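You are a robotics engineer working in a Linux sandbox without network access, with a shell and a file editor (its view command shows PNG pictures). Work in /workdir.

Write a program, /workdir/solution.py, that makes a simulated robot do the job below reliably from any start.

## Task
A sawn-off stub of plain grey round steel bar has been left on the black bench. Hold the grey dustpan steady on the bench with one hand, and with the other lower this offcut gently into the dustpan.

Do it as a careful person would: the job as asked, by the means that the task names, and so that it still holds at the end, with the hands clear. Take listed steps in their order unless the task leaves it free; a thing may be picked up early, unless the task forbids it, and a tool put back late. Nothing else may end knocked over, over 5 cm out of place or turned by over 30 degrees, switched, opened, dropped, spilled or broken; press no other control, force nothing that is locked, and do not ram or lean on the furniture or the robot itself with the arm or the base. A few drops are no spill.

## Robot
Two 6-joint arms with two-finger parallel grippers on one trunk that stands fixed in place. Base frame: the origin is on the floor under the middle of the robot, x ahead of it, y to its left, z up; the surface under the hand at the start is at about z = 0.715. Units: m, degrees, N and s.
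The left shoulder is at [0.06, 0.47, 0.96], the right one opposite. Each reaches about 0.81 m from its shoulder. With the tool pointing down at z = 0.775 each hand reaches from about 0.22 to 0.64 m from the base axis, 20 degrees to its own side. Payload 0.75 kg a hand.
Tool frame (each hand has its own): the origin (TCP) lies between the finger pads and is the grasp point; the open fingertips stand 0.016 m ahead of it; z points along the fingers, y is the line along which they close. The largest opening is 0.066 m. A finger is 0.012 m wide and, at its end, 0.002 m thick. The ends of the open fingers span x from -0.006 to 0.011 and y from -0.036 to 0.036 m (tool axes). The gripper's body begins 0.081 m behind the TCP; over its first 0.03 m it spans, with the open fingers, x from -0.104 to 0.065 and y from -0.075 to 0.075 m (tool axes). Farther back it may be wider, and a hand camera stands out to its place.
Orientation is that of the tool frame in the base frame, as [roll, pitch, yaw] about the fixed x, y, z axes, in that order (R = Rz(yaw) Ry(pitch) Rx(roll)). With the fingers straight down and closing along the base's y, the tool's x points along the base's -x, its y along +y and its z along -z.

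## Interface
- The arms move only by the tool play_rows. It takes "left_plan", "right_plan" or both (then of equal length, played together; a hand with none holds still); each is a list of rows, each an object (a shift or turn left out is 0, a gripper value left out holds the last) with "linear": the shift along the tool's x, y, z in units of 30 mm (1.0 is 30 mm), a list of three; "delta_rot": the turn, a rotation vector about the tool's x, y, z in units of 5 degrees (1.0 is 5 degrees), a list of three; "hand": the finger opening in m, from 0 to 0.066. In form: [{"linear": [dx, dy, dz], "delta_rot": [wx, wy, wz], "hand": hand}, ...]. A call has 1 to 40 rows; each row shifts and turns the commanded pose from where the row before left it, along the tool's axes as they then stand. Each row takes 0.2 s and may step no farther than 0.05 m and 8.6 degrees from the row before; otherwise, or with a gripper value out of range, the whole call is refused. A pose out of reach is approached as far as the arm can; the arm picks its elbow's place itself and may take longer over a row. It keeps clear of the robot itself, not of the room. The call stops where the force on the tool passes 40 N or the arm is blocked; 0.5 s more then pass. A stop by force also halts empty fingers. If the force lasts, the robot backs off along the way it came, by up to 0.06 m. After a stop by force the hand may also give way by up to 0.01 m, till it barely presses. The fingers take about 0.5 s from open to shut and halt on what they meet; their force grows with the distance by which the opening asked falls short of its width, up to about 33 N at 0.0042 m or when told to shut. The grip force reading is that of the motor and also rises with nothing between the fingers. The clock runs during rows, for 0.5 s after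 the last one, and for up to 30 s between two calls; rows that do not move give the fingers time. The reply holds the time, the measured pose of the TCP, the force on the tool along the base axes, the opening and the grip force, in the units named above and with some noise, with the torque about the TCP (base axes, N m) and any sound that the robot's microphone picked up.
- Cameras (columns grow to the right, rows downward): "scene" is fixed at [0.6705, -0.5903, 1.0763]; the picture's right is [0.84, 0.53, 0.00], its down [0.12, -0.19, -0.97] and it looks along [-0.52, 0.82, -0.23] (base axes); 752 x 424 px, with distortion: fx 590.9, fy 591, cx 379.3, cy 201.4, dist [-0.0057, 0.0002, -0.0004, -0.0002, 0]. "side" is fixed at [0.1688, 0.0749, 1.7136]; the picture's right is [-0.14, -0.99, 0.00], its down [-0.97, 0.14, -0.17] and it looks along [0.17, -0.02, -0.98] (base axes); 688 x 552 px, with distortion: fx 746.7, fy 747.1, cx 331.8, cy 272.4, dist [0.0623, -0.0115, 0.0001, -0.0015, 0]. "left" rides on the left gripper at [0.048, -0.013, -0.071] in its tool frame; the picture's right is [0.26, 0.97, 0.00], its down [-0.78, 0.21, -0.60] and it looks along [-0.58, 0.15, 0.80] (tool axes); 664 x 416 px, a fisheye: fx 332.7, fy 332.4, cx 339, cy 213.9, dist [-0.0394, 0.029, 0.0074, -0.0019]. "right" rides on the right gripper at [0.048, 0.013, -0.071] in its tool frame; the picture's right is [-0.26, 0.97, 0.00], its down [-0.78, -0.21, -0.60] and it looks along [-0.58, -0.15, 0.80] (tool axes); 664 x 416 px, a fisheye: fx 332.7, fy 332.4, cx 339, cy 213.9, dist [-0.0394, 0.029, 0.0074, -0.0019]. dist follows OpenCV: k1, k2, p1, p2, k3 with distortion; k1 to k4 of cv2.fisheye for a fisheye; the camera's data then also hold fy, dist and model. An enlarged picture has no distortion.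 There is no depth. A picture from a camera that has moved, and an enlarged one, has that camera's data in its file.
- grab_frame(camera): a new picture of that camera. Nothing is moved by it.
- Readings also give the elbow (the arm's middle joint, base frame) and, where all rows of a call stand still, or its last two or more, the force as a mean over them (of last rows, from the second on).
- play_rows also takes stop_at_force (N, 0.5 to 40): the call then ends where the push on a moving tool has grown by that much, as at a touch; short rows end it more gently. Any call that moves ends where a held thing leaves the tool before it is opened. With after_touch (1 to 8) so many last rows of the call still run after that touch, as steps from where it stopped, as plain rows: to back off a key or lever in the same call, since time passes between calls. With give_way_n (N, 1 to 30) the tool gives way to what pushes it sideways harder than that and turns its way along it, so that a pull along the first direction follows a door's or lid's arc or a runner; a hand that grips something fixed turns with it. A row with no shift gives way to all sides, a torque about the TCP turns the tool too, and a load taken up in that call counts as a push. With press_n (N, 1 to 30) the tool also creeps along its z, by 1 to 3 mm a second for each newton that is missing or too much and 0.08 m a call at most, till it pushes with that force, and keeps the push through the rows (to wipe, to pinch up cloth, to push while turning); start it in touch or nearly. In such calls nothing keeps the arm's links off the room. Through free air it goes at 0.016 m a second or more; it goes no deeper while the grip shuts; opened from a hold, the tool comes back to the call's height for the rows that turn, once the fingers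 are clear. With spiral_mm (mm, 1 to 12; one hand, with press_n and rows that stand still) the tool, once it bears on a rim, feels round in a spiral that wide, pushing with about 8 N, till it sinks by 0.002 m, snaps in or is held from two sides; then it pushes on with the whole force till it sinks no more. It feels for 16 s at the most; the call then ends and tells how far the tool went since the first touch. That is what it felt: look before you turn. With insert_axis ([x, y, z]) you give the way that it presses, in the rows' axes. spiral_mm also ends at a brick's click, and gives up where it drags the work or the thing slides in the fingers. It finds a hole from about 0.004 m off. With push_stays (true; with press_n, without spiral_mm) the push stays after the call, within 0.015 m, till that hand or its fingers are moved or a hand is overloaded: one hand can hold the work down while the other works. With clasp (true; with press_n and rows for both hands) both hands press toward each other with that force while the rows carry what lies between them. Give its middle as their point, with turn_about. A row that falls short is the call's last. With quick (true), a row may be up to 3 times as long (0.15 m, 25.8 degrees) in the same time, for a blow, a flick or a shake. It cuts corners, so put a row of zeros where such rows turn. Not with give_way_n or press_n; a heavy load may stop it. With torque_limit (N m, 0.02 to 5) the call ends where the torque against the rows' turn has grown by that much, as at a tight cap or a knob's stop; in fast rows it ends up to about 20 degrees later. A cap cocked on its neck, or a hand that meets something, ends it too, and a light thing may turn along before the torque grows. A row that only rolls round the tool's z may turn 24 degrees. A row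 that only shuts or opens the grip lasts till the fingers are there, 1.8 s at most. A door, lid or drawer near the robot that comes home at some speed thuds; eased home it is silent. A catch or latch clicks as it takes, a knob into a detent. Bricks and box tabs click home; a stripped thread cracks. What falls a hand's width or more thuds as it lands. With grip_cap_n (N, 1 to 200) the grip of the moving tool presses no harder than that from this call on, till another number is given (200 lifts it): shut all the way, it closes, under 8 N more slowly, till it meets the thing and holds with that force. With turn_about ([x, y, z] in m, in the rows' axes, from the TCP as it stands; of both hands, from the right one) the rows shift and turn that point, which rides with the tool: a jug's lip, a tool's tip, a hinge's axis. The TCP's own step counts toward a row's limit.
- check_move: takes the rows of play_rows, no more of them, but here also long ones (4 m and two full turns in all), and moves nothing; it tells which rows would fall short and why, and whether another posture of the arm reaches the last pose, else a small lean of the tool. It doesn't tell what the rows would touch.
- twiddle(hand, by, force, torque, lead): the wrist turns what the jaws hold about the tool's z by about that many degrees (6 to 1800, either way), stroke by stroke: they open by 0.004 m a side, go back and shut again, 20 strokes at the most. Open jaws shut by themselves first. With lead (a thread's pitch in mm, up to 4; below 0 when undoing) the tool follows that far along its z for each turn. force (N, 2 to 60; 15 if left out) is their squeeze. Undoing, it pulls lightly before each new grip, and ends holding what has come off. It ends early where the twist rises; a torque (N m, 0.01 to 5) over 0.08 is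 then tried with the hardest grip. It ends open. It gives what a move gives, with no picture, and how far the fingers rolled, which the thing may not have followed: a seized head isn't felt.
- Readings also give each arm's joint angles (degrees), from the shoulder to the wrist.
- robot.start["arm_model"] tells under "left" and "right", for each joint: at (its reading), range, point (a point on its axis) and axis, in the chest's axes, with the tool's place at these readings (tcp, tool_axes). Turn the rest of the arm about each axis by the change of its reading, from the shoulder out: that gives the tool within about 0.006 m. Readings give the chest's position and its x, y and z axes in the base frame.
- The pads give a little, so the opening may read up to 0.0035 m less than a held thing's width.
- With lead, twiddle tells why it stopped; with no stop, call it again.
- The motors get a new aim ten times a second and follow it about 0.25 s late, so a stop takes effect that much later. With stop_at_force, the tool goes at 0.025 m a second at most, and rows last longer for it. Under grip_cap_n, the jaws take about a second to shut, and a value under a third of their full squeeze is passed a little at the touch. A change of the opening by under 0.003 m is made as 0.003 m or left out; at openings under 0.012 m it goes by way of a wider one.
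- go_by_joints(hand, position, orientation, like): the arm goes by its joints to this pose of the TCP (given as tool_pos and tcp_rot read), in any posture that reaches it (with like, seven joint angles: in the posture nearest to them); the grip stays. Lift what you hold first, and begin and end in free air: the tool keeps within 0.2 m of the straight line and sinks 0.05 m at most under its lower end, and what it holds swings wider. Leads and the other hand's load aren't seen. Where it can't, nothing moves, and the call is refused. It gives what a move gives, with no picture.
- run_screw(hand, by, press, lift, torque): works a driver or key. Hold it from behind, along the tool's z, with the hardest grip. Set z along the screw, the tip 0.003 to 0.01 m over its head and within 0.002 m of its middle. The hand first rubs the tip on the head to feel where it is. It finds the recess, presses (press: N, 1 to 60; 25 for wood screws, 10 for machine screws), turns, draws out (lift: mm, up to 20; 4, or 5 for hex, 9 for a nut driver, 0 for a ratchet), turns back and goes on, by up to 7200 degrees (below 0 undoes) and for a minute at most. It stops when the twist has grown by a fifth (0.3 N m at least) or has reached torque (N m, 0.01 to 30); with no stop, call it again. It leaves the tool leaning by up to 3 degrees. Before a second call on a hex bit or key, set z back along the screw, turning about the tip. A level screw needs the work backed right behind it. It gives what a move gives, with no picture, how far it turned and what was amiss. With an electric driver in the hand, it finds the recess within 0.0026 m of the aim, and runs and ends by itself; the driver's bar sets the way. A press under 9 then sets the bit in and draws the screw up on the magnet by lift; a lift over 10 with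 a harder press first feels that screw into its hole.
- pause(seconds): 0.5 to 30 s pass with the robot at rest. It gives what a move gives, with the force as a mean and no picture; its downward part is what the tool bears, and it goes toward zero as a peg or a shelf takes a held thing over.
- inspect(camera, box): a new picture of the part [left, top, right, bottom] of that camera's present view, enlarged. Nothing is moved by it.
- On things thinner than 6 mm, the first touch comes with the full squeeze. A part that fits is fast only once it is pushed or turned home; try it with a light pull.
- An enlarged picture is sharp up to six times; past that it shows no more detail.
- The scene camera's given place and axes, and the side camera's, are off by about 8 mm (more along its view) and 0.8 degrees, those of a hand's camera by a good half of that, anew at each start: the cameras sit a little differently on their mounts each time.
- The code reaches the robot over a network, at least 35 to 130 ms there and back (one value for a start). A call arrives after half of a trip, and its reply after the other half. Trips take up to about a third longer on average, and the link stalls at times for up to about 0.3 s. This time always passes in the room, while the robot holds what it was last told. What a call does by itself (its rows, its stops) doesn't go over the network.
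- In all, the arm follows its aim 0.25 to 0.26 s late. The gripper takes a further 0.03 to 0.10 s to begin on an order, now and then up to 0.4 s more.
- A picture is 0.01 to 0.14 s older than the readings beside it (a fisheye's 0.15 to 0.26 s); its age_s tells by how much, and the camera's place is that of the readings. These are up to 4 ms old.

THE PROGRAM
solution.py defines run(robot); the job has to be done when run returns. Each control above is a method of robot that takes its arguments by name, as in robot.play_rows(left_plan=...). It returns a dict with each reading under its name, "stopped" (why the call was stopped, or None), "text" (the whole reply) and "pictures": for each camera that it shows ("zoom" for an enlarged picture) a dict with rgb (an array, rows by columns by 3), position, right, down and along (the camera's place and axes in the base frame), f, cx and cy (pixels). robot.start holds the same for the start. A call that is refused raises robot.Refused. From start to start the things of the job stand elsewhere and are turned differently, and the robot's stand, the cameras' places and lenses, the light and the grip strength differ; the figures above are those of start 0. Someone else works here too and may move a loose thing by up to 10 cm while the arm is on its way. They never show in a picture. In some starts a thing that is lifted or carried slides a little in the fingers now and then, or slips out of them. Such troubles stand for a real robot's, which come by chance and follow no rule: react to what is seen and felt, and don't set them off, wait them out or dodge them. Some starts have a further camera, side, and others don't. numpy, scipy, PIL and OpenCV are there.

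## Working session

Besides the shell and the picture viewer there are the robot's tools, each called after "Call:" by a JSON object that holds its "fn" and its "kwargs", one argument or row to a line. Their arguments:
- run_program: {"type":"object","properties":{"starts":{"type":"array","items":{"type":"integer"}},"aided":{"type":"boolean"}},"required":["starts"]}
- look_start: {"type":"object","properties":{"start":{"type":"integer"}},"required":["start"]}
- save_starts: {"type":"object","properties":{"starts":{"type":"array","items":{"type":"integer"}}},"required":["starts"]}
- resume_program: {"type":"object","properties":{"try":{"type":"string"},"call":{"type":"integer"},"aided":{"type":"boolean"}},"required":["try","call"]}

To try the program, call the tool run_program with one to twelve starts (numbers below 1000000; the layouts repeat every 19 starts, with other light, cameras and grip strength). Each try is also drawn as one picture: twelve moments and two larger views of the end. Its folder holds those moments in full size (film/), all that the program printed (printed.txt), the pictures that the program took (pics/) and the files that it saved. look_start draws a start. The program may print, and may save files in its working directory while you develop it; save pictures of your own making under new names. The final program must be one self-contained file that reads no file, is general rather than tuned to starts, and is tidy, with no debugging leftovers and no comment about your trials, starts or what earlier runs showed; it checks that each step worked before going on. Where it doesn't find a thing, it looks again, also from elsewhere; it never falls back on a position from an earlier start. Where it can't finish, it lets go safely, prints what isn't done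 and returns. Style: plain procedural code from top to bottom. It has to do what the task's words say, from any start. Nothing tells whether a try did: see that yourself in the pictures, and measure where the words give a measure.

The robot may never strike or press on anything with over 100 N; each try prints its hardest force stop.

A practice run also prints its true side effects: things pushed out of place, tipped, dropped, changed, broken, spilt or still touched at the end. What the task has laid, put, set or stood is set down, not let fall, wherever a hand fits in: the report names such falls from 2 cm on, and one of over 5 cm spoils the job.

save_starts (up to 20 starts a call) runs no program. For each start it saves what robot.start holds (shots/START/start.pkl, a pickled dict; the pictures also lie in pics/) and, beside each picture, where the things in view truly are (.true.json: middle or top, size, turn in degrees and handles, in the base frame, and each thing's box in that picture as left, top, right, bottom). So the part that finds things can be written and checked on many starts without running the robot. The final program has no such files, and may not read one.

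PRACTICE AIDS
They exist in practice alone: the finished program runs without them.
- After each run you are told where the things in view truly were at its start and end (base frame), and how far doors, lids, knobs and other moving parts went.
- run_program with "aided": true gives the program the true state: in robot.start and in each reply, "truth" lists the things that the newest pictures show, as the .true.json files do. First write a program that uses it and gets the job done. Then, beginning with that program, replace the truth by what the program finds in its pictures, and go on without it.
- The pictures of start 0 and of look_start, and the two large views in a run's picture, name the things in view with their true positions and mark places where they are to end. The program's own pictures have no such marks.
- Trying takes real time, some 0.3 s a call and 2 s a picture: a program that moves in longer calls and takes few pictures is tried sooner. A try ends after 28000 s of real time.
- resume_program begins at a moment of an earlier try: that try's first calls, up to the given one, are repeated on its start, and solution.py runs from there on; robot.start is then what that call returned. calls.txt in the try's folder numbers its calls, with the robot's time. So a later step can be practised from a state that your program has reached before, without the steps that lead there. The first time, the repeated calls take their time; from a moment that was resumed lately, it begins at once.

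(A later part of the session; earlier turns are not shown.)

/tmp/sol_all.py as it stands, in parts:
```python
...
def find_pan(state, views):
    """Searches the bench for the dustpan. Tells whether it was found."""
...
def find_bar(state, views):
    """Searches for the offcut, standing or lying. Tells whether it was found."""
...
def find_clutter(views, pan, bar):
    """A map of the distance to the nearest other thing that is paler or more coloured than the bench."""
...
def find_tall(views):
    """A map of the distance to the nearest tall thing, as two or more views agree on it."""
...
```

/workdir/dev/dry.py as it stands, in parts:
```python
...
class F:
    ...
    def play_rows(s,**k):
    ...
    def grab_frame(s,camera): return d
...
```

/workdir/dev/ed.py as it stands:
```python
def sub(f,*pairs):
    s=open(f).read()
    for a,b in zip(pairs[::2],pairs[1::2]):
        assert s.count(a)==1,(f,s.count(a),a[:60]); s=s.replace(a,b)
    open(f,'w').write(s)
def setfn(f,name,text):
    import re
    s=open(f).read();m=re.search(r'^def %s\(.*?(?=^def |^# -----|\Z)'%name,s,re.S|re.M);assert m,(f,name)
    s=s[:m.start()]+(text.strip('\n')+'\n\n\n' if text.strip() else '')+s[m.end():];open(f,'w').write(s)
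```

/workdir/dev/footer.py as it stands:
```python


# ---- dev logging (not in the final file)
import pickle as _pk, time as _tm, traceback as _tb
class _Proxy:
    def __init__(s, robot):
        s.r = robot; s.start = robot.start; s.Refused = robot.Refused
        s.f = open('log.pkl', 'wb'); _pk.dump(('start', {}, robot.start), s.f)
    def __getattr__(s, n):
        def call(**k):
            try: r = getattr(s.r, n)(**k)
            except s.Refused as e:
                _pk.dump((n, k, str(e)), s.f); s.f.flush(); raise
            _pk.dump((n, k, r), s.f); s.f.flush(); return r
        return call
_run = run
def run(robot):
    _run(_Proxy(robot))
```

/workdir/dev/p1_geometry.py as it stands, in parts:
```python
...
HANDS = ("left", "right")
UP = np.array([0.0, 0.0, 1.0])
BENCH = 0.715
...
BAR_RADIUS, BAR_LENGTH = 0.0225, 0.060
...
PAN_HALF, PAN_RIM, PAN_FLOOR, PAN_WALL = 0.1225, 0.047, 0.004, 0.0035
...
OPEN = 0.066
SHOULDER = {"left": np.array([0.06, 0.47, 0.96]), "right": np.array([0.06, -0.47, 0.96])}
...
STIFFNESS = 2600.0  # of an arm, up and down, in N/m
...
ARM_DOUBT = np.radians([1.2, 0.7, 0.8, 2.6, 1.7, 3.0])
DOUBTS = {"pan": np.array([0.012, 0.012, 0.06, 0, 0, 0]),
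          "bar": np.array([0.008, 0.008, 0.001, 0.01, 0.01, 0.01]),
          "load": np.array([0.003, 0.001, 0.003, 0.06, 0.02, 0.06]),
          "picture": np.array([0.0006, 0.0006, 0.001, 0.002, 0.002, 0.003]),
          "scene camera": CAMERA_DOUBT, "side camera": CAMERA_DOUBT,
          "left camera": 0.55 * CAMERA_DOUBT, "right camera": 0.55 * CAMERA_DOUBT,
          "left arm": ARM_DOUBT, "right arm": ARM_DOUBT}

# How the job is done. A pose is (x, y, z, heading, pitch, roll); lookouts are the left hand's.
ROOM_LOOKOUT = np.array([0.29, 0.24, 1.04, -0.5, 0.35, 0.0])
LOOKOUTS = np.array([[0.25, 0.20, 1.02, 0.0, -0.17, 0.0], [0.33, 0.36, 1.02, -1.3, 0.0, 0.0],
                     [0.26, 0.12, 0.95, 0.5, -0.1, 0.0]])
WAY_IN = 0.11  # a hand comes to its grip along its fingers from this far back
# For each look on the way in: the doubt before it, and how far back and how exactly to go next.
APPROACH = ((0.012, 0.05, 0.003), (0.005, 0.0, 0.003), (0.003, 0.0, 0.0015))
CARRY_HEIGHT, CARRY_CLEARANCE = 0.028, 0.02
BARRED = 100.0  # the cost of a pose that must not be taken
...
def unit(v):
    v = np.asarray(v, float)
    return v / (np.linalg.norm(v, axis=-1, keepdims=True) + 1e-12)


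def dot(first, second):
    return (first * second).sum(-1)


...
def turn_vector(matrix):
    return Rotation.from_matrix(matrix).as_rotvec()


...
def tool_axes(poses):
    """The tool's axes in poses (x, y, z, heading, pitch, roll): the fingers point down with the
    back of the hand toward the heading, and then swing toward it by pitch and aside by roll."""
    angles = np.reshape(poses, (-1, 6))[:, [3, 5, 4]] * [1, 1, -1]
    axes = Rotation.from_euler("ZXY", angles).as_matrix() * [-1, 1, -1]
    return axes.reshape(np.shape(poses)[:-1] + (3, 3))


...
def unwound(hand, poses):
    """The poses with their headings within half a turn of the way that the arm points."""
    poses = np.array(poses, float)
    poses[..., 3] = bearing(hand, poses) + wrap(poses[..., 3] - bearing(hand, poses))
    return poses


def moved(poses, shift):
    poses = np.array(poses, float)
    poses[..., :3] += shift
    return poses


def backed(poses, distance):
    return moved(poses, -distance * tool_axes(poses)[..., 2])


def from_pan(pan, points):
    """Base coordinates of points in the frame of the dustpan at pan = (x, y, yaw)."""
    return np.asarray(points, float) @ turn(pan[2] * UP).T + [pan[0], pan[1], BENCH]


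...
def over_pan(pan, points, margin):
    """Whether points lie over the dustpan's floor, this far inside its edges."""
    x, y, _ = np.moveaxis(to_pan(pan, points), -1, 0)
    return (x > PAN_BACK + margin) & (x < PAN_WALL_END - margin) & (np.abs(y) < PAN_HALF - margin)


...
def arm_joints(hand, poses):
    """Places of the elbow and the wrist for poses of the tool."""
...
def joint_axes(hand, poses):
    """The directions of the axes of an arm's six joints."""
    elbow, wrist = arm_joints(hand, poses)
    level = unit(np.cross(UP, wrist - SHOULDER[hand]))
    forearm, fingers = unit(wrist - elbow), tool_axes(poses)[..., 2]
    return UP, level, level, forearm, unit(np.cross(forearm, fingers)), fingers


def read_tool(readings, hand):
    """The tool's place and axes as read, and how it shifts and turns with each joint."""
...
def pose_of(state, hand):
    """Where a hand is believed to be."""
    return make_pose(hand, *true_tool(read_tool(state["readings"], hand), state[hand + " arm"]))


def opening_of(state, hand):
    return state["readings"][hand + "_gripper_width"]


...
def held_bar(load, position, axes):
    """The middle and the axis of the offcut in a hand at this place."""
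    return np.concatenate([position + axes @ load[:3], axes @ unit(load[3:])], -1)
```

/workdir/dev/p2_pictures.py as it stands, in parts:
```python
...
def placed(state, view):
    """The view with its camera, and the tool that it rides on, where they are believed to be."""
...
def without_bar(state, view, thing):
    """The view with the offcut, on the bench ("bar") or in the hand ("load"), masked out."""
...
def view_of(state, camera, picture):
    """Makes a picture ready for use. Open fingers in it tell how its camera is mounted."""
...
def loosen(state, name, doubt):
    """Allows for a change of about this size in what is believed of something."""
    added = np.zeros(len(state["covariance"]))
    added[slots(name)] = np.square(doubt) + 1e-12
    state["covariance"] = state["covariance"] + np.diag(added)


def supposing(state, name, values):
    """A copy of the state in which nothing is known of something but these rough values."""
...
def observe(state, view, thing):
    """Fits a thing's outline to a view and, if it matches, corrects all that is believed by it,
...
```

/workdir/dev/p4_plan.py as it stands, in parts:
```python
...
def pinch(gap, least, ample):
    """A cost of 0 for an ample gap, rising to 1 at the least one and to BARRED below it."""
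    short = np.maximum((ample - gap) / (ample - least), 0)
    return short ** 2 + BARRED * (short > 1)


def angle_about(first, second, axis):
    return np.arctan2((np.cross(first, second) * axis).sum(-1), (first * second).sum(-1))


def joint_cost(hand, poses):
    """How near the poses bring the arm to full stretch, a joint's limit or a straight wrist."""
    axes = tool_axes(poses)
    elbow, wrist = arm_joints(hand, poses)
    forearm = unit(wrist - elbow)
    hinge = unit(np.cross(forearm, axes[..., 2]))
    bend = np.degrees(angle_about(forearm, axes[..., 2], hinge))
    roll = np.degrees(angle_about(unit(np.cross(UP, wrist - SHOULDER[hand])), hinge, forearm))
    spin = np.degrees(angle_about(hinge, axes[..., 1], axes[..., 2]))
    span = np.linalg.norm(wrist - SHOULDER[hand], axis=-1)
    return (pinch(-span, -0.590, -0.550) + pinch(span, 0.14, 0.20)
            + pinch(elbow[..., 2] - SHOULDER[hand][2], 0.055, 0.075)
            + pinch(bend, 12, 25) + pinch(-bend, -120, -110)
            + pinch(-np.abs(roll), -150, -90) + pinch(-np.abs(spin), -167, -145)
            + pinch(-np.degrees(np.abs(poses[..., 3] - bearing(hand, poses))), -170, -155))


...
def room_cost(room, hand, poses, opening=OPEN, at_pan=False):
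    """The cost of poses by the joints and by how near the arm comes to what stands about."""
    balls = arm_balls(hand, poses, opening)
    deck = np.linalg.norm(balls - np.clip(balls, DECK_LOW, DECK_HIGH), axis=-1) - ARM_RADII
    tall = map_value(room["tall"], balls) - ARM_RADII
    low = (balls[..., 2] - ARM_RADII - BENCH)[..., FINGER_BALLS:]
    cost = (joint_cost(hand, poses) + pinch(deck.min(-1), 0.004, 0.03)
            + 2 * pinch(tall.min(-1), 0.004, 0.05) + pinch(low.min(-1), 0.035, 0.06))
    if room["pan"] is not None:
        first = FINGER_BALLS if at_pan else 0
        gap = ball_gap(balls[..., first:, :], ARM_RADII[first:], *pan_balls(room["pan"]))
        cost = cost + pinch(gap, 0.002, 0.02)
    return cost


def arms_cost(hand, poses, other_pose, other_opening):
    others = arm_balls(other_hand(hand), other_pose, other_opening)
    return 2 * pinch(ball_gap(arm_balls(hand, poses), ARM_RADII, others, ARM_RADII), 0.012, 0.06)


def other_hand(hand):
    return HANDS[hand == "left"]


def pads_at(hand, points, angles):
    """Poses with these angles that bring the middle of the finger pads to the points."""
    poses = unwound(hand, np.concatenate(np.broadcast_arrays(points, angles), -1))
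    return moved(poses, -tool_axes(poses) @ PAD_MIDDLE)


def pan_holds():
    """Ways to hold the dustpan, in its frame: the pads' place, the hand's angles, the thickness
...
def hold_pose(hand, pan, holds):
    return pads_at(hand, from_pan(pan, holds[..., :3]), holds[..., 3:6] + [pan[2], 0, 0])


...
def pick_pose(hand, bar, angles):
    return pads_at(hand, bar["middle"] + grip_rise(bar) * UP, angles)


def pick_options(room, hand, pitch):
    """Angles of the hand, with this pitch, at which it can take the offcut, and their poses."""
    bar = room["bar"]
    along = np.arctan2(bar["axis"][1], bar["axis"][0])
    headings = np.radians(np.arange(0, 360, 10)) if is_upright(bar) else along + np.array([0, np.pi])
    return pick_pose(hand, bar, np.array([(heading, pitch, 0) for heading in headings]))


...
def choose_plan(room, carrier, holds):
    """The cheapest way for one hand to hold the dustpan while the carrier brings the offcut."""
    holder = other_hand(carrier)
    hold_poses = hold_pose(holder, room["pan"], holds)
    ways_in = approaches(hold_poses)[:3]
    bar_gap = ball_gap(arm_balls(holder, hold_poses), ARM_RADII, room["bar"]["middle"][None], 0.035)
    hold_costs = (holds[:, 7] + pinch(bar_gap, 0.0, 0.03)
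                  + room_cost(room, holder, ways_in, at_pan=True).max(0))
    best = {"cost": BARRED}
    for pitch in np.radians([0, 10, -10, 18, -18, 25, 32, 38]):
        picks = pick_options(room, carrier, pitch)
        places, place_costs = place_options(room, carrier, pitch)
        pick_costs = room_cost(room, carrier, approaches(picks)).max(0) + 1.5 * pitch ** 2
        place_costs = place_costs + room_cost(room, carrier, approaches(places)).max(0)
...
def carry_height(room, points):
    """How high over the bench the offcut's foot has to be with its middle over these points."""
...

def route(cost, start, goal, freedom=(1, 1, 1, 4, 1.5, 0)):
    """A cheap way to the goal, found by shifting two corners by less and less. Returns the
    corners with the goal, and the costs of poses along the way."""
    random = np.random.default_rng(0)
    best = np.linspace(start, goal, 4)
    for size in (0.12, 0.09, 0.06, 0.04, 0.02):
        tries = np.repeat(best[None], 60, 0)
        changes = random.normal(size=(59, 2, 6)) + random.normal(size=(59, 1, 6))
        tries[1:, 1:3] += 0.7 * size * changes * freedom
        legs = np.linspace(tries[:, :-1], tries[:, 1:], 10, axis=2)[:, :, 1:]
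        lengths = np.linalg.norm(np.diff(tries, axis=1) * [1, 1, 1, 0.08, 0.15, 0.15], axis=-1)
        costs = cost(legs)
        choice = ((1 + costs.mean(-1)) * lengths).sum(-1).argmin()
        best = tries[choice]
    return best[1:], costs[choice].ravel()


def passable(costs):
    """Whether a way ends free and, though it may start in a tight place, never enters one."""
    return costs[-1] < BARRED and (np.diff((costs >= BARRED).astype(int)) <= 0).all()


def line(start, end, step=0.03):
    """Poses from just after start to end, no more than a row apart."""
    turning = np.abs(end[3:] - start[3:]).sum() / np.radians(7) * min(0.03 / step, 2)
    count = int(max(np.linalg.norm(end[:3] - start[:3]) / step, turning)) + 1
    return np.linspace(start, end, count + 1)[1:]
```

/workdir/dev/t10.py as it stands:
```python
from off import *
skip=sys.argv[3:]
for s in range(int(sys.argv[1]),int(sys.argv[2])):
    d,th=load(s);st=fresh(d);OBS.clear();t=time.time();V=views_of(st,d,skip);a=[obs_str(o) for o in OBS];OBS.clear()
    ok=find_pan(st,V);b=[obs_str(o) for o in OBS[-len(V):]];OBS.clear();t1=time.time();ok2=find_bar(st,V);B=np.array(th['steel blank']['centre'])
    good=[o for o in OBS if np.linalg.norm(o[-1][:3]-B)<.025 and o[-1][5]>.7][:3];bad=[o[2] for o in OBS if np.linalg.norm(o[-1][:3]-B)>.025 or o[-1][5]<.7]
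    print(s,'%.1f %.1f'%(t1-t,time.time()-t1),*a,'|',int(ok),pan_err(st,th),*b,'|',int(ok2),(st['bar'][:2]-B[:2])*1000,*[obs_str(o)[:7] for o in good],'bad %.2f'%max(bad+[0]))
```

```bash
cd /workdir/dev; python3 - <<'EOF'
from ed import *
s=open('p4_plan.py').read()
s=s.replace('room["bar"]["middle"]','room["bar"][:3]').replace('bar["middle"]','bar[:3]').replace('np.arctan2(bar["axis"][1], bar["axis"][0])','np.arctan2(bar[4], bar[3])').replace('if room["pan"] is not None:','if room["pan found"]:')
open('p4_plan.py','w').write(s)
sub('p4_plan.py','''    axes = tool_axes(poses)
    elbow, wrist = arm_joints(hand, poses)
    forearm = unit(wrist - elbow)
    hinge = unit(np.cross(forearm, axes[..., 2]))
    bend = np.degrees(angle_about(forearm, axes[..., 2], hinge))
    roll = np.degrees(angle_about(unit(np.cross(UP, wrist - SHOULDER[hand])), hinge, forearm))
    spin = np.degrees(angle_about(hinge, axes[..., 1], axes[..., 2]))
''','''    elbow, wrist = arm_joints(hand, poses)
    _, _, level, forearm, hinge, fingers = joint_axes(hand, poses)
    bend, roll = degrees_about(forearm, fingers, hinge), degrees_about(level, hinge, forearm)
    spin = degrees_about(hinge, tool_axes(poses)[..., 1], fingers)
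''')
setfn('p4_plan.py','angle_about','''
def degrees_about(first, second, axis):
    return np.degrees(np.arctan2(dot(np.cross(first, second), axis), dot(first, second)))
''')
EOF
cat > p5_motion.py <<'EOF'
# ---------------------------------------------------------------- moving

def play(state, hand, rows, **options):
    """Plays rows and lets the arm come to rest. Tells whether it got through without a stop."""
    rows = rows + [{}, {}]
    for first in range(0, len(rows), 40):
        plan = {hand + "_plan": rows[first:first + 40]}
        state["readings"] = state["robot"].play_rows(**plan, **options)
        if state["readings"]["stopped"]:
            print(state["readings"]["stopped"].split(";")[0])
            return False
    return True


def follow(state, hand, corners, step=0.025):
    """Moves a hand along straight lines through poses, by this much a row."""
    poses = [pose_of(state, hand)]
    for corner in corners:
        poses += list(line(poses[-1], corner, step))
    axes, changes = tool_axes(np.array(poses)), np.diff(poses, axis=0)
    axes = read_tool(state["readings"], hand)[1] @ axes[0].T @ axes
    loosen(state, hand + " arm", ARM_DRIFT * np.sqrt(way_length(changes).sum()))
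    return play(state, hand, [{"linear": (change[:3] @ before / 0.03).tolist(),
                               "delta_rot": (np.degrees(turn_vector(before.T @ after)) / 5).tolist()}
                              for change, before, after in zip(changes, axes, axes[1:])])


def steer(state, hand, goal, tolerance):
    """Brings a hand slowly to a pose close by, and makes up for what friction holds back."""
    for _ in range(7):
        miss = goal - pose_of(state, hand)
        if np.linalg.norm(miss[:3]) < tolerance and np.abs(miss[3:]).max() < 0.03:
            break
        if not follow(state, hand, [goal], 0.01):
            return False
    return np.linalg.norm((goal - pose_of(state, hand))[:3]) < tolerance + 0.005


def relax(state, hand):
    """Takes back the lift or push that friction holds up, after which the hand would creep."""
    for _ in range(3):
        push = state["readings"][hand + "_wrist_force"][2] + 1.5
        follow(state, hand, [moved(pose_of(state, hand), np.clip(push, -8, 8) / STIFFNESS * UP)])


def set_fingers(state, hand, opening, squeeze=200):
    play(state, hand, [{"hand": opening}, {}, {}], grip_cap_n=squeeze)
    return opening_of(state, hand)


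def way_cost(state, hand, poses):
    """The cost of passing through poses while the other arm stays where it is."""
    other = other_hand(hand)
    return (room_cost(state, hand, poses)
            + arms_cost(hand, poses, pose_of(state, other), opening_of(state, other)))


def travel(state, hand, goal):
    """Takes an empty hand to a pose by a way that keeps well clear of everything."""
    def cost(poses):
        return way_cost(state, hand, poses) + pinch(poses[..., 2] - BENCH, 0.095, 0.14)

    corners, costs = route(cost, pose_of(state, hand), goal)
    return passable(costs) and follow(state, hand, corners)


def let_go(state, hand):
    """Opens a hand and draws it back along its fingers, clear of what is on the bench."""
    if opening_of(state, hand) < OPEN - 0.003:
        set_fingers(state, hand, OPEN)
    pose = pose_of(state, hand)
    if pose[2] < BENCH + 0.11:
        follow(state, hand, [backed(pose, (BENCH + 0.125 - pose[2]) / np.cos(pose[4]))], 0.012)


# ---------------------------------------------------------------- looking

def look(state, camera):
    return view_of(state, camera, state["robot"].grab_frame(camera=camera)["pictures"][camera])


def fixed_cameras(state):
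    return [camera for camera in ("scene", "side") if camera in state["robot"].start["pictures"]]


def go_to_lookout(state, lookout):
    """Takes the hands that hold nothing to a lookout, and returns their names."""
    poses = {"left": unwound("left", lookout), "right": unwound("right", lookout * [1, -1, 1, -1, 1, -1])}
    free = [state["hold"]["carrier"]] if state["hold"] else list(HANDS)
    for hand in [hand for hand in free if not travel(state, hand, poses[hand])]:
        travel(state, hand, poses[hand])
    return free


def learn_room(state):
    """Finds what stands tall on the bench: roughly before the hands move, then from a lookout."""
    pictures = state["robot"].start["pictures"]
    views = [view_of(state, camera, pictures[camera]) for camera in fixed_cameras(state) + list(HANDS)]
    state["pan found"] = find_pan(state, views)
    state["tall"] = find_tall([placed(state, view) for view in views])
    for hand in go_to_lookout(state, ROOM_LOOKOUT):
        views.append(look(state, hand))
        if state["pan found"]:
            observe(state, views[-1], "pan")
    state["tall"] = find_tall([placed(state, view) for view in views])


def survey(state):
    """Looks for the dustpan and the offcut, from one lookout after another till both are found."""
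    for lookout in LOOKOUTS:
        views = [look(state, camera) for camera in go_to_lookout(state, lookout) + fixed_cameras(state)]
        state["pan found"] = find_pan(state, views) or bool(state["hold"])
        if state["pan found"] and find_bar(state, views):
            state["clutter"] = find_clutter([placed(state, view) for view in views],
                                            state["pan"], state["bar"])
            return True
    return False


EOF
cat > p6_job.py <<'EOF'
# ---------------------------------------------------------------- the job

def make_plan(state):
    """Chooses the grips. A hold on the dustpan is kept, unless it is now in the way."""
    if state["hold"]:
        plan = choose_plan(state, state["hold"]["carrier"], state["hold"]["hold"][None])
        if plan["cost"] < BARRED:
            return plan
        release_pan(state)
    return min((choose_plan(state, carrier, pan_holds()) for carrier in HANDS),
               key=lambda plan: plan["cost"])


def hold_pan(state, plan):
    """Grips the dustpan where it stands. Tells whether the fingers have it."""
    hand, hold = plan["holder"], plan["hold"]
    if not travel(state, hand, backed(hold_pose(hand, state["pan"], hold), WAY_IN)):
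        return False
    for distance, tolerance in APPROACH:
        loosen(state, "pan", 0.2 * DOUBTS["pan"])
        if not (observe(state, look(state, hand), "pan")
                and steer(state, hand, backed(hold_pose(hand, state["pan"], hold), distance), tolerance)):
            return False
    relax(state, hand)
    if not hold[6] - 0.0025 < set_fingers(state, hand, 0.0, 12) < 1.3 * hold[6] + 0.004:
        return False
    loosen(state, "pan", 0.3 * DOUBTS["pan"])
    observe(state, look(state, fixed_cameras(state)[-1]), "pan")
    state["hold"] = plan
    return True


def release_pan(state):
    if state["hold"]:
        let_go(state, state["hold"]["holder"])
        state["hold"] = None


def pick_bar(state, plan):
    """Grips the offcut. Tells whether the fingers have it."""
    hand = plan["carrier"]
    if not travel(state, hand, backed(pick_pose(hand, state["bar"], plan["pick"]), WAY_IN)):
        return False
    for distance, tolerance in APPROACH:
        view = look(state, hand)
        loosen(state, "bar", 0.5 * DOUBTS["bar"])
        if not observe(state, view, "bar"):
            return False
        observe(state, without_bar(state, view, "bar"), "pan")
        if not steer(state, hand, backed(pick_pose(hand, state["bar"], plan["pick"]), distance), tolerance):
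            return False
    if abs(set_fingers(state, hand, 0.0) - 2 * BAR_RADIUS) > 0.004:
        return False
    pose = pose_of(state, hand)
    load = np.array([state["bar"][:3] - pose[:3], state["bar"][3:]]) @ tool_axes(pose) * [1, 0, 1]
    state.update(supposing(state, "load", load.ravel()))
    loosen(state, hand + " arm", LOAD_SAG)
    return True


def has_bar(state, hand):
    return abs(opening_of(state, hand) - 2 * BAR_RADIUS) < 0.008


def check_load(state, hand):
    """Looks how far the offcut has slid in the fingers, and where the dustpan is from here."""
    view, down = look(state, hand), np.r_[-UP @ tool_axes(pose_of(state, hand)), 0, 0, 0]
    trials = [supposing(state, "load", state["load"] + slide * down) for slide in (0, 0.008, 0.016, 0.024)]
    supports = [observe(trial, view, "load") for trial in trials]
    state.update(trials[np.argmax(supports)])
    observe(state, without_bar(state, view, "load"), "pan")


def foot_of(state, poses):
    """The point under the held offcut's middle at the height of its lowest edge."""
    bar = held_bar(state["load"], poses[..., :3], tool_axes(poses))
    upright = np.minimum(np.abs(bar[..., 5:]), 1)
    return bar[..., :3] - (BAR_LENGTH / 2 * upright + BAR_RADIUS * np.sqrt(1 - upright ** 2)) * UP


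def at_carry_height(state, poses):
    """The poses raised or lowered till the held offcut just clears what lies under it."""
    foot = foot_of(state, poses)
    return moved(poses, (BENCH + carry_height(state, foot) - foot[..., 2])[..., None] * UP)


def carry_bar(state, plan):
    """Carries the offcut, low and a stretch at a time, till it hangs over its spot in the dustpan."""
    def cost(poses):
        poses = at_carry_height(state, poses)
        return way_cost(state, hand, poses) + ((foot_of(state, poses)[..., 2] - BENCH) / 0.04) ** 4

    hand = plan["carrier"]
    if not follow(state, hand, [moved(pose_of(state, hand), CARRY_HEIGHT * UP)], 0.008):
        return False
    for _ in range(12):
        if not has_bar(state, hand):
            return False
        check_load(state, hand)
        if not steer(state, hand, at_carry_height(state, pose_of(state, hand)), 0.008):
            return False
        pose = pose_of(state, hand)
        goal = pads_at(hand, from_pan(state["pan"], plan["spot"]), np.r_[plan["heading"], plan["pick"][1:]])
        goal[2] = pose[2]
        if way_length(goal - pose) < 0.015:
            return True
        corners, costs = route(cost, pose, goal, [1, 1, 0, 4, 0, 0])
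        path = np.vstack([line(*ends, 0.012) for ends in zip([pose, *corners], corners)])
        if not (passable(costs) and follow(state, hand, at_carry_height(state, path[:10]), 0.015)):
            return False
    return False


def lower_bar(state, hand):
    """Lowers the offcut in small steps till it sinks no more. Tells whether it has then reached
    the dustpan's floor or, beside the dustpan, the bench."""
    held_back, sinking = 0.0, False
    for _ in range(50):
        pose = pose_of(state, hand)
        foot = foot_of(state, pose)
        gap = foot[2] - BENCH - PAN_FLOOR * over_pan(state["pan"], foot, 0.0)
        if held_back > (0.0045 if sinking else 0.022) or gap < -0.02:
            return abs(gap) < 0.012
        step = max(0.002, 0.4 * (gap - 0.008))
        if not follow(state, hand, [moved(pose, -step * UP)], 0.003):
            return False
        sunk = pose[2] - pose_of(state, hand)[2]
        sinking = sinking or sunk > 0.6 * step
        held_back = 0.0 if sunk > 0.6 * step else held_back + step - sunk
    return False


def attempt(state):
    """One attempt at the job. Returns what went wrong, or None."""
    if not survey(state):
        return "the dustpan or the offcut was not found"
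    plan = make_plan(state)
    if plan["cost"] >= BARRED:
        return "the dustpan and the offcut cannot both be reached"
    if not state["hold"] and not hold_pan(state, plan):
        let_go(state, plan["holder"])
        return "the dustpan was not gripped"
    hand = plan["carrier"]
    if not pick_bar(state, plan):
        let_go(state, hand)
        return "the offcut was not gripped"
    if not (carry_bar(state, plan) and lower_bar(state, hand)):
        if has_bar(state, hand):
            lower_bar(state, hand)
        let_go(state, hand)
        return "the offcut was not lowered into the dustpan"
    let_go(state, hand)
    release_pan(state)
    if not (survey(state) and over_pan(state["pan"], state["bar"][:3], BAR_RADIUS)):
        return "the offcut is not seen in the dustpan"
    return None


def run(robot):
    state = {name: np.zeros(6) for name in DOUBTS}
    state.update({"covariance": np.diag(np.concatenate(list(DOUBTS.values())) ** 2 + 1e-12),
                  "robot": robot, "readings": robot.start, "pan found": False, "hold": None})
    learn_room(state)
    for _ in range(3):
        trouble = attempt(state)
        if not trouble:
            print("Done.")
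            return
        print(trouble)
    release_pan(state)
    print("Not done: " + trouble)
EOF
python3 - <<'EOF'
from ed import *
sub('p4_plan.py','np.linalg.norm(np.diff(tries, axis=1) * [1, 1, 1, 0.08, 0.15, 0.15], axis=-1)','way_length(np.diff(tries, axis=1))','def route(','''def way_length(changes):
    return np.linalg.norm(changes * [1, 1, 1, 0.08, 0.15, 0.15], axis=-1)


def route(''')
sub('p1_geometry.py','''"right arm": ARM_DOUBT}
''','''"right arm": ARM_DOUBT}
ARM_DRIFT = np.radians([0.2, 0.3, 0.4, 1.2, 0.8, 0.6])  # how the offsets change over a metre's way
LOAD_SAG = np.radians([0.1, 0.3, 0.4, 0.7, 0.7, 0.2])  # and under the offcut's weight
''','''the doubt before it, and how far back''','how far back','((0.012, 0.05, 0.003), (0.005, 0.0, 0.003), (0.003, 0.0, 0.0015))','((0.05, 0.003), (0.0, 0.003), (0.0, 0.0015))')
EOF
export OMP_NUM_THREADS=1 OPENBLAS_NUM_THREADS=1; python3 t10.py 0 10 > /tmp/a.txt & python3 t10.py 10 20 > /tmp/b.txt; wait; cat /tmp/a.txt /tmp/b.txt
```

```text
0 1.0 0.8 ri 0.79/1.00/2 le 0.80/1.00/1 | 1 [-2.1 -2.5 -0.4] si 0.94/1.00/0 sc 0.79/1.00/2 le 0.96/0.44/1 ri 0.91/0.42/1 | 1 [-3.2 -1.3] sc 0.88 ri 0.79 si 0.83 bad 0.00
1 0.9 0.8 ri 0.67/1.00/3 le 0.69/1.00/2 | 1 [ 1.5 -4.7  0.4] si 0.96/1.00/1 sc 0.86/1.00/3 ri 0.85/0.45/1 le 0.96/0.37/1 | 1 [ 1.  -4.1] sc 0.87 si 0.77 ri 0.89 bad 0.00
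2 0.9 0.9 ri 0.76/1.00/4 le 0.76/1.00/4 | 1 [-0.9 -6.9  0.2] si 0.93/0.94/1 le 0.96/0.93/3 sc 0.58/1.00/1 ri 0.90/0.46/1 | 1 [ 0.2 -4.5] si 0.80 ri 0.79 sc 0.79 bad 0.43
3 0.9 0.9 ri 0.73/1.00/4 le 0.81/1.00/1 | 1 [-8.1 -8.5  0.1] si 0.96/0.88/1 le 0.93/0.66/2 ri 0.95/0.56/1 sc! 0.47/1.00/0 | 1 [-6.3 -6.4] si 0.88 ri 0.75 sc 0.89 bad 0.29
4 0.9 0.6 ri 0.69/1.00/3 le 0.71/1.00/6 | 1 [-8.5 -2.   0.6] si 0.96/0.86/2 sc 0.80/1.00/0 ri 0.92/0.37/2 le 0.81/0.20/1 | 1 [-4.5 -1.7] sc 0.85 si 0.71 ri 0.73 bad 0.21
5 0.9 0.8 ri 0.85/1.00/3 le 0.75/1.00/3 | 1 [ 0.4 -2.  -0.3] sc 0.90/1.00/1 si 0.95/0.74/1 ri 0.87/0.62/3 le 0.93/0.64/1 | 1 [-0.6 -1.3] sc 0.91 ri 0.76 bad 0.00
6 0.9 0.8 ri 0.76/1.00/3 le 0.78/1.00/2 | 1 [-2.5 -2.2  0.3] si 0.93/0.96/1 sc 0.94/0.86/1 le 0.96/0.49/1 ri 0.84/0.45/3 | 1 [-1.4 -2.9] si 0.81 sc 0.80 bad 0.23
7 0.9 0.7 ri 0.78/1.00/1 le 0.83/1.00/1 | 1 [-2.2 -4.8 -0.8] si 0.98/0.68/1 le 0.95/0.75/0 sc 0.61/0.85/1 ri 0.95/0.52/0 | 1 [-5.6 -5.6] sc 0.86 ri 0.76 si 0.93 bad 0.29
8 0.9 0.7 ri 0.79/1.00/2 le 0.85/1.00/4 | 1 [ 4.7 -0.4 -0. ] sc 0.78/1.00/1 si 0.97/0.80/1 le 0.94/0.64/3 ri 0.84/0.43/4 | 1 [5.7 1.3] sc 0.88 si 0.77 sc 0.85 bad 0.00
9 0.9 0.7 ri 0.84/1.00/4 le 0.66/1.00/2 | 1 [ 3.6 -4.1  0.4] si 0.97/0.96/0 le 0.93/0.54/2 sc 0.53/1.00/6 ri 0.93/0.27/0 | 1 [ 3.6 -3.2] si 0.87 sc 0.87 ri 0.83 bad 0.36
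10 0.9 1.0 ri 0.79/1.00/2 le 0.83/1.00/1 | 1 [-1.6  5.1 -0.7] sc 0.89/1.00/3 si 0.96/0.82/1 le 0.94/0.64/3 ri 0.82/0.42/3 | 1 [-2.5  6.5] sc 0.91 si 0.73 ri 0.68 bad 0.23
11 0.9 0.7 ri 0.68/1.00/1 le 0.70/1.00/3 | 1 [-3.1  7.  -0.3] sc 0.83/1.00/10 si 0.96/0.72/1 le 0.93/0.48/1 ri 0.91/0.57/2 | 1 [-3.3  8.6] sc 0.94 si 0.71 ri 0.82 bad 0.00
12 0.9 0.9 ri 0.70/1.00/5 le 0.67/1.00/4 | 1 [ 5.6 -1.4  0.5] si 0.93/0.86/0 sc 0.81/0.97/3 ri 0.87/0.44/1 le 0.79/0.45/2 | 1 [ 4.5 -0.8] sc 0.91 si 0.79 bad 0.18
13 0.9 0.5 ri 0.79/1.00/0 le 0.80/1.00/0 | 1 [0.9 1.5 0.5] si 0.96/0.87/1 sc 0.76/0.82/1 le 0.96/0.58/0 ri 0.92/0.54/1 | 1 [3.5 1. ] sc 0.89 ri 0.80 bad 0.00
14 0.9 0.7 ri 0.82/1.00/2 le 0.77/1.00/0 | 1 [ 0.7 -2.1  0.2] sc 0.90/1.00/1 si 0.98/0.63/1 le 0.95/0.62/1 ri 0.96/0.41/2 | 1 [ 2.2 -1.9] sc 0.86 si 0.90 ri 0.80 bad 0.20
15 0.9 0.8 ri 0.86/1.00/3 le 0.64/1.00/1 | 1 [-3.9 -9.9  0.4] si 0.94/0.88/1 ri 0.80/0.83/2 sc 0.75/1.00/2 le 0.93/0.42/2 | 1 [ -2.5 -10. ] si 0.90 sc 0.91 ri 0.78 bad 0.52
16 0.9 0.8 ri 0.85/1.00/6 le 0.87/1.00/7 | 1 [-3.6 -9.3  0.2] sc 0.91/1.00/0 le 0.95/0.73/4 si 0.98/0.64/1 ri 0.92/0.52/2 | 1 [-3.1 -8.4] sc 0.89 ri 0.79 bad 0.35
17 0.9 0.8 ri 0.80/1.00/2 le 0.71/1.00/0 | 1 [-9.  13.5 -0.3] sc 0.67/1.00/2 le 0.88/0.71/9 si 0.97/0.69/7 ri 0.90/0.49/4 | 1 [-9.2 14.7] sc 0.90 si 0.88 ri 0.67 bad 0.21
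18 0.9 0.8 ri 0.69/1.00/3 le 0.82/1.00/1 | 1 [-2.6 -2.7 -0.4] le 0.92/0.82/2 sc 0.59/1.00/3 si 0.95/0.56/1 ri 0.87/0.52/3 | 1 [-1.   0.5] si 0.84 ri 0.76 sc 0.80 bad 0.39
19 0.9 0.6 ri 0.73/1.00/0 le 0.77/1.00/1 | 1 [ 1.8 -6.3 -0.1] sc 0.80/1.00/0 si 0.96/0.82/1 le 0.94/0.50/1 ri 0.90/0.30/1 | 1 [ 1.8 -5.2] sc 0.93 ri 0.79 sc 0.92 bad 0.00
```

```bash
cd /workdir; ls dev; cat dev/build.sh; wc -l dev/p*.py; cat dev/p1_geometry.py
```

```text
ba.py
base0.py
brief.py
build.sh
cam.py
drift.py
dry.py
ed.py
footer.py
off.py
old1
p1_geometry.py
p2_pictures.py
p3_things.py
p4_plan.py
p5_motion.py
p6_job.py
replay.py
t1.py
t10.py
t2.py
t3.py
t4.py
t5.py
t6.py
t7.py
t8.py
t9.py
#!/bin/bash
# build.sh [final]  -> /workdir/solution.py (dev build has the logging footer, plus optional extra file $2)
cd /workdir/dev
if [ "$1" = final ]; then cat p[0-9]_*.py > ../solution.py; else cat p[0-9]_*.py $2 footer.py > ../solution.py; fi
python3 -m py_compile ../solution.py && wc -l ../solution.py; rm -rf ../__pycache__
  208 dev/p1_geometry.py
  294 dev/p2_pictures.py
  194 dev/p3_things.py
  205 dev/p4_plan.py
  119 dev/p5_motion.py
  171 dev/p6_job.py
 1191 total
"""Hold the dustpan on the bench with one hand and lower the steel offcut into it with the other.

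The dustpan and the offcut are found by fitting their outlines to the pictures. The two
grips are chosen together, so that the arms clear each other and whatever stands tall on
the bench. Each hand is steered to its grip by its own camera, and the offcut is let go only
after the dustpan has been felt to bear it. Lengths are in metres, angles in radians.
"""
import itertools

import cv2
import numpy as np
from scipy import ndimage
from scipy.spatial.transform import Rotation

HANDS = ("left", "right")
UP = np.array([0.0, 0.0, 1.0])
BENCH = 0.715
AREA = (0.10, 0.75, -0.60, 0.65)  # x and y limits of the part of the bench that is searched
MAP_CELL = 0.005

# The offcut.
BAR_RADIUS, BAR_LENGTH = 0.0225, 0.060

# The dustpan, from the middle of its footprint, with x running from the handle to the lip.
PAN_BACK, PAN_KNEE, PAN_FLOOR_END, PAN_WALL_END = -0.0463, 0.0065, 0.1243, 0.156
PAN_HALF, PAN_RIM, PAN_FLOOR, PAN_WALL = 0.1225, 0.047, 0.004, 0.0035
HANDLE_ROOT, HANDLE_END = np.array([-0.05, 0.0, 0.042]), np.array([-0.16, 0.0, 0.0523])
HANDLE_RADIUS = 0.0116

# The robot.
OPEN = 0.066
SHOULDER = {"left": np.array([0.06, 0.47, 0.96]), "right": np.array([0.06, -0.47, 0.96])}
UPPER_ARM, FOREARM, WRIST_TO_TCP = 0.306, 0.300, 0.200
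PAD_MIDDLE = np.array([0.004, 0.0, 0.005])
DECK_LOW, DECK_HIGH = np.array([-0.30, -0.60, 0.780]), np.array([0.172, 0.60, 0.834])
ARM_RADII = np.array([0.010, 0.017, 0.024] * 2  # fingers
                     + [0.033, 0.033, 0.036, 0.017, 0.025, 0.033, 0.038, 0.038]  # gripper
                     + [0.044] * 3 + [0.032] * 4 + [0.055] * 2 + [0.035] * 5)  # arm
FINGER_BALLS = 6
STIFFNESS = 2600.0  # of an arm, up and down, in N/m

# What the pictures are to tell, six values each, and how far off these may be before they have:
# the dustpan (x, y, yaw), the offcut on the bench and in the hand (middle and axis), the shift
# and turn of each camera and of a single picture, and the offsets of each arm's joints.
CAMERA_DOUBT = np.array([0.005, 0.005, 0.011, 0.010, 0.010, 0.010])
ARM_DOUBT = np.radians([1.2, 0.7, 0.8, 2.6, 1.7, 3.0])
DOUBTS = {"pan": np.array([0.012, 0.012, 0.06, 0, 0, 0]),
          "bar": np.array([0.008, 0.008, 0.001, 0.01, 0.01, 0.01]),
          "load": np.array([0.003, 0.001, 0.003, 0.06, 0.02, 0.06]),
          "picture": np.array([0.0006, 0.0006, 0.001, 0.002, 0.002, 0.003]),
          "scene camera": CAMERA_DOUBT, "side camera": CAMERA_DOUBT,
          "left camera": 0.55 * CAMERA_DOUBT, "right camera": 0.55 * CAMERA_DOUBT,
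          "left arm": ARM_DOUBT, "right arm": ARM_DOUBT}
ARM_DRIFT = np.radians([0.2, 0.3, 0.4, 1.2, 0.8, 0.6])  # how the offsets change over a metre's way
LOAD_SAG = np.radians([0.1, 0.3, 0.4, 0.7, 0.7, 0.2])  # and under the offcut's weight

# How the job is done. A pose is (x, y, z, heading, pitch, roll); lookouts are the left hand's.
ROOM_LOOKOUT = np.array([0.29, 0.24, 1.04, -0.5, 0.35, 0.0])
LOOKOUTS = np.array([[0.25, 0.20, 1.02, 0.0, -0.17, 0.0], [0.33, 0.36, 1.02, -1.3, 0.0, 0.0],
                     [0.26, 0.12, 0.95, 0.5, -0.1, 0.0]])
WAY_IN = 0.11  # a hand comes to its grip along its fingers from this far back
# For each look on the way in: how far back and how exactly to go next.
APPROACH = ((0.05, 0.003), (0.0, 0.003), (0.0, 0.0015))
CARRY_HEIGHT, CARRY_CLEARANCE = 0.028, 0.02
BARRED = 100.0  # the cost of a pose that must not be taken


# ---------------------------------------------------------------- geometry

def unit(v):
    v = np.asarray(v, float)
    return v / (np.linalg.norm(v, axis=-1, keepdims=True) + 1e-12)


def dot(first, second):
    return (first * second).sum(-1)


def turn(vector):
    return cv2.Rodrigues(np.asarray(vector, float))[0]


def turn_vector(matrix):
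    return Rotation.from_matrix(matrix).as_rotvec()


def wrap(angle):
    return (angle + np.pi) % (2 * np.pi) - np.pi


def tool_axes(poses):
    """The tool's axes in poses (x, y, z, heading, pitch, roll): the fingers point down with the
    back of the hand toward the heading, and then swing toward it by pitch and aside by roll."""
    angles = np.reshape(poses, (-1, 6))[:, [3, 5, 4]] * [1, 1, -1]
    axes = Rotation.from_euler("ZXY", angles).as_matrix() * [-1, 1, -1]
    return axes.reshape(np.shape(poses)[:-1] + (3, 3))


def make_pose(hand, position, axes):
    heading, roll, pitch = Rotation.from_matrix(axes * [-1, 1, -1]).as_euler("ZXY")
    return unwound(hand, np.r_[position, heading, -pitch, roll])


def bearing(hand, points):
    return np.arctan2(points[..., 1] - SHOULDER[hand][1], points[..., 0] - SHOULDER[hand][0])


def unwound(hand, poses):
    """The poses with their headings within half a turn of the way that the arm points."""
    poses = np.array(poses, float)
    poses[..., 3] = bearing(hand, poses) + wrap(poses[..., 3] - bearing(hand, poses))
    return poses


def moved(poses, shift):
    poses = np.array(poses, float)
    poses[..., :3] += shift
    return poses


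def backed(poses, distance):
    return moved(poses, -distance * tool_axes(poses)[..., 2])


def from_pan(pan, points):
    """Base coordinates of points in the frame of the dustpan at pan = (x, y, yaw)."""
    return np.asarray(points, float) @ turn(pan[2] * UP).T + [pan[0], pan[1], BENCH]


def to_pan(pan, points):
    return (np.asarray(points, float) - [pan[0], pan[1], BENCH]) @ turn(pan[2] * UP)


def over_pan(pan, points, margin):
    """Whether points lie over the dustpan's floor, this far inside its edges."""
    x, y, _ = np.moveaxis(to_pan(pan, points), -1, 0)
    return (x > PAN_BACK + margin) & (x < PAN_WALL_END - margin) & (np.abs(y) < PAN_HALF - margin)


def wall_height(x):
    return np.interp(x, [PAN_KNEE, PAN_WALL_END], [PAN_RIM, PAN_FLOOR])


def arm_joints(hand, poses):
    """Places of the elbow and the wrist for poses of the tool."""
    wrist = poses[..., :3] - WRIST_TO_TCP * tool_axes(poses)[..., 2]
    span = np.linalg.norm(wrist - SHOULDER[hand], axis=-1, keepdims=True)
    out = (wrist - SHOULDER[hand]) / span
    along = (UPPER_ARM ** 2 - FOREARM ** 2 + span ** 2) / (2 * span)
    above = np.sqrt(np.maximum(UPPER_ARM ** 2 - along ** 2, 0.0))
    return SHOULDER[hand] + along * out + above * unit(UP - out[..., 2:] * out), wrist


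def arm_balls(hand, poses, opening=OPEN):
    """Middles of the balls that cover an arm; their radii are ARM_RADII."""
    fingers = [(x, side * (opening / 2 + y), z) for side in (-1, 1)
               for x, y, z in ((0.004, 0.003, 0.006), (0.002, 0.010, -0.020), (0.0, 0.018, -0.050))]
    camera = (0.050, -0.013 * np.sign(SHOULDER[hand][1]), -0.076)
    body = [(0.0, 0.043, -0.088), (0.0, -0.043, -0.088), (0.0, 0.0, -0.098), camera,
            (-0.045, 0.0, -0.120), (-0.085, 0.0, -0.118), (0.0, 0.0, -0.130), (0.0, 0.0, -0.165)]
    tool = np.array(fingers + body) @ np.swapaxes(tool_axes(poses), -1, -2) + poses[..., None, :3]
    elbow, wrist = (joint[..., None, :] for joint in arm_joints(hand, poses))
    steps = np.arange(7)[:, None] / 7
    return np.concatenate([tool, wrist + steps * (elbow - wrist),
                           elbow + steps * (SHOULDER[hand] - elbow)], -2)


def joint_axes(hand, poses):
    """The directions of the axes of an arm's six joints."""
    elbow, wrist = arm_joints(hand, poses)
    level = unit(np.cross(UP, wrist - SHOULDER[hand]))
    forearm, fingers = unit(wrist - elbow), tool_axes(poses)[..., 2]
    return UP, level, level, forearm, unit(np.cross(forearm, fingers)), fingers


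def read_tool(readings, hand):
    """The tool's place and axes as read, and how it shifts and turns with each joint."""
    position = np.array(readings[hand + "_tool_pos"], float)
    axes = Rotation.from_euler("xyz", readings[hand + "_tcp_rot"], degrees=True).as_matrix()
    pose = make_pose(hand, position, axes)
    joints = np.repeat([SHOULDER[hand], *arm_joints(hand, pose)], [2, 1, 3], 0)
    turning = np.array(joint_axes(hand, pose))
    return position, axes, np.cross(turning, position - joints), turning


def true_tool(reading, offsets):
    position, axes, shifting, turning = reading
    return position + offsets @ shifting, turn(offsets @ turning) @ axes


def pose_of(state, hand):
    """Where a hand is believed to be."""
    return make_pose(hand, *true_tool(read_tool(state["readings"], hand), state[hand + " arm"]))


def opening_of(state, hand):
    return state["readings"][hand + "_gripper_width"]


def is_upright(bar):
    return abs(bar[5]) > 0.7


def held_bar(load, position, axes):
    """The middle and the axis of the offcut in a hand at this place."""
    return np.concatenate([position + axes @ load[:3], axes @ unit(load[3:])], -1)
```

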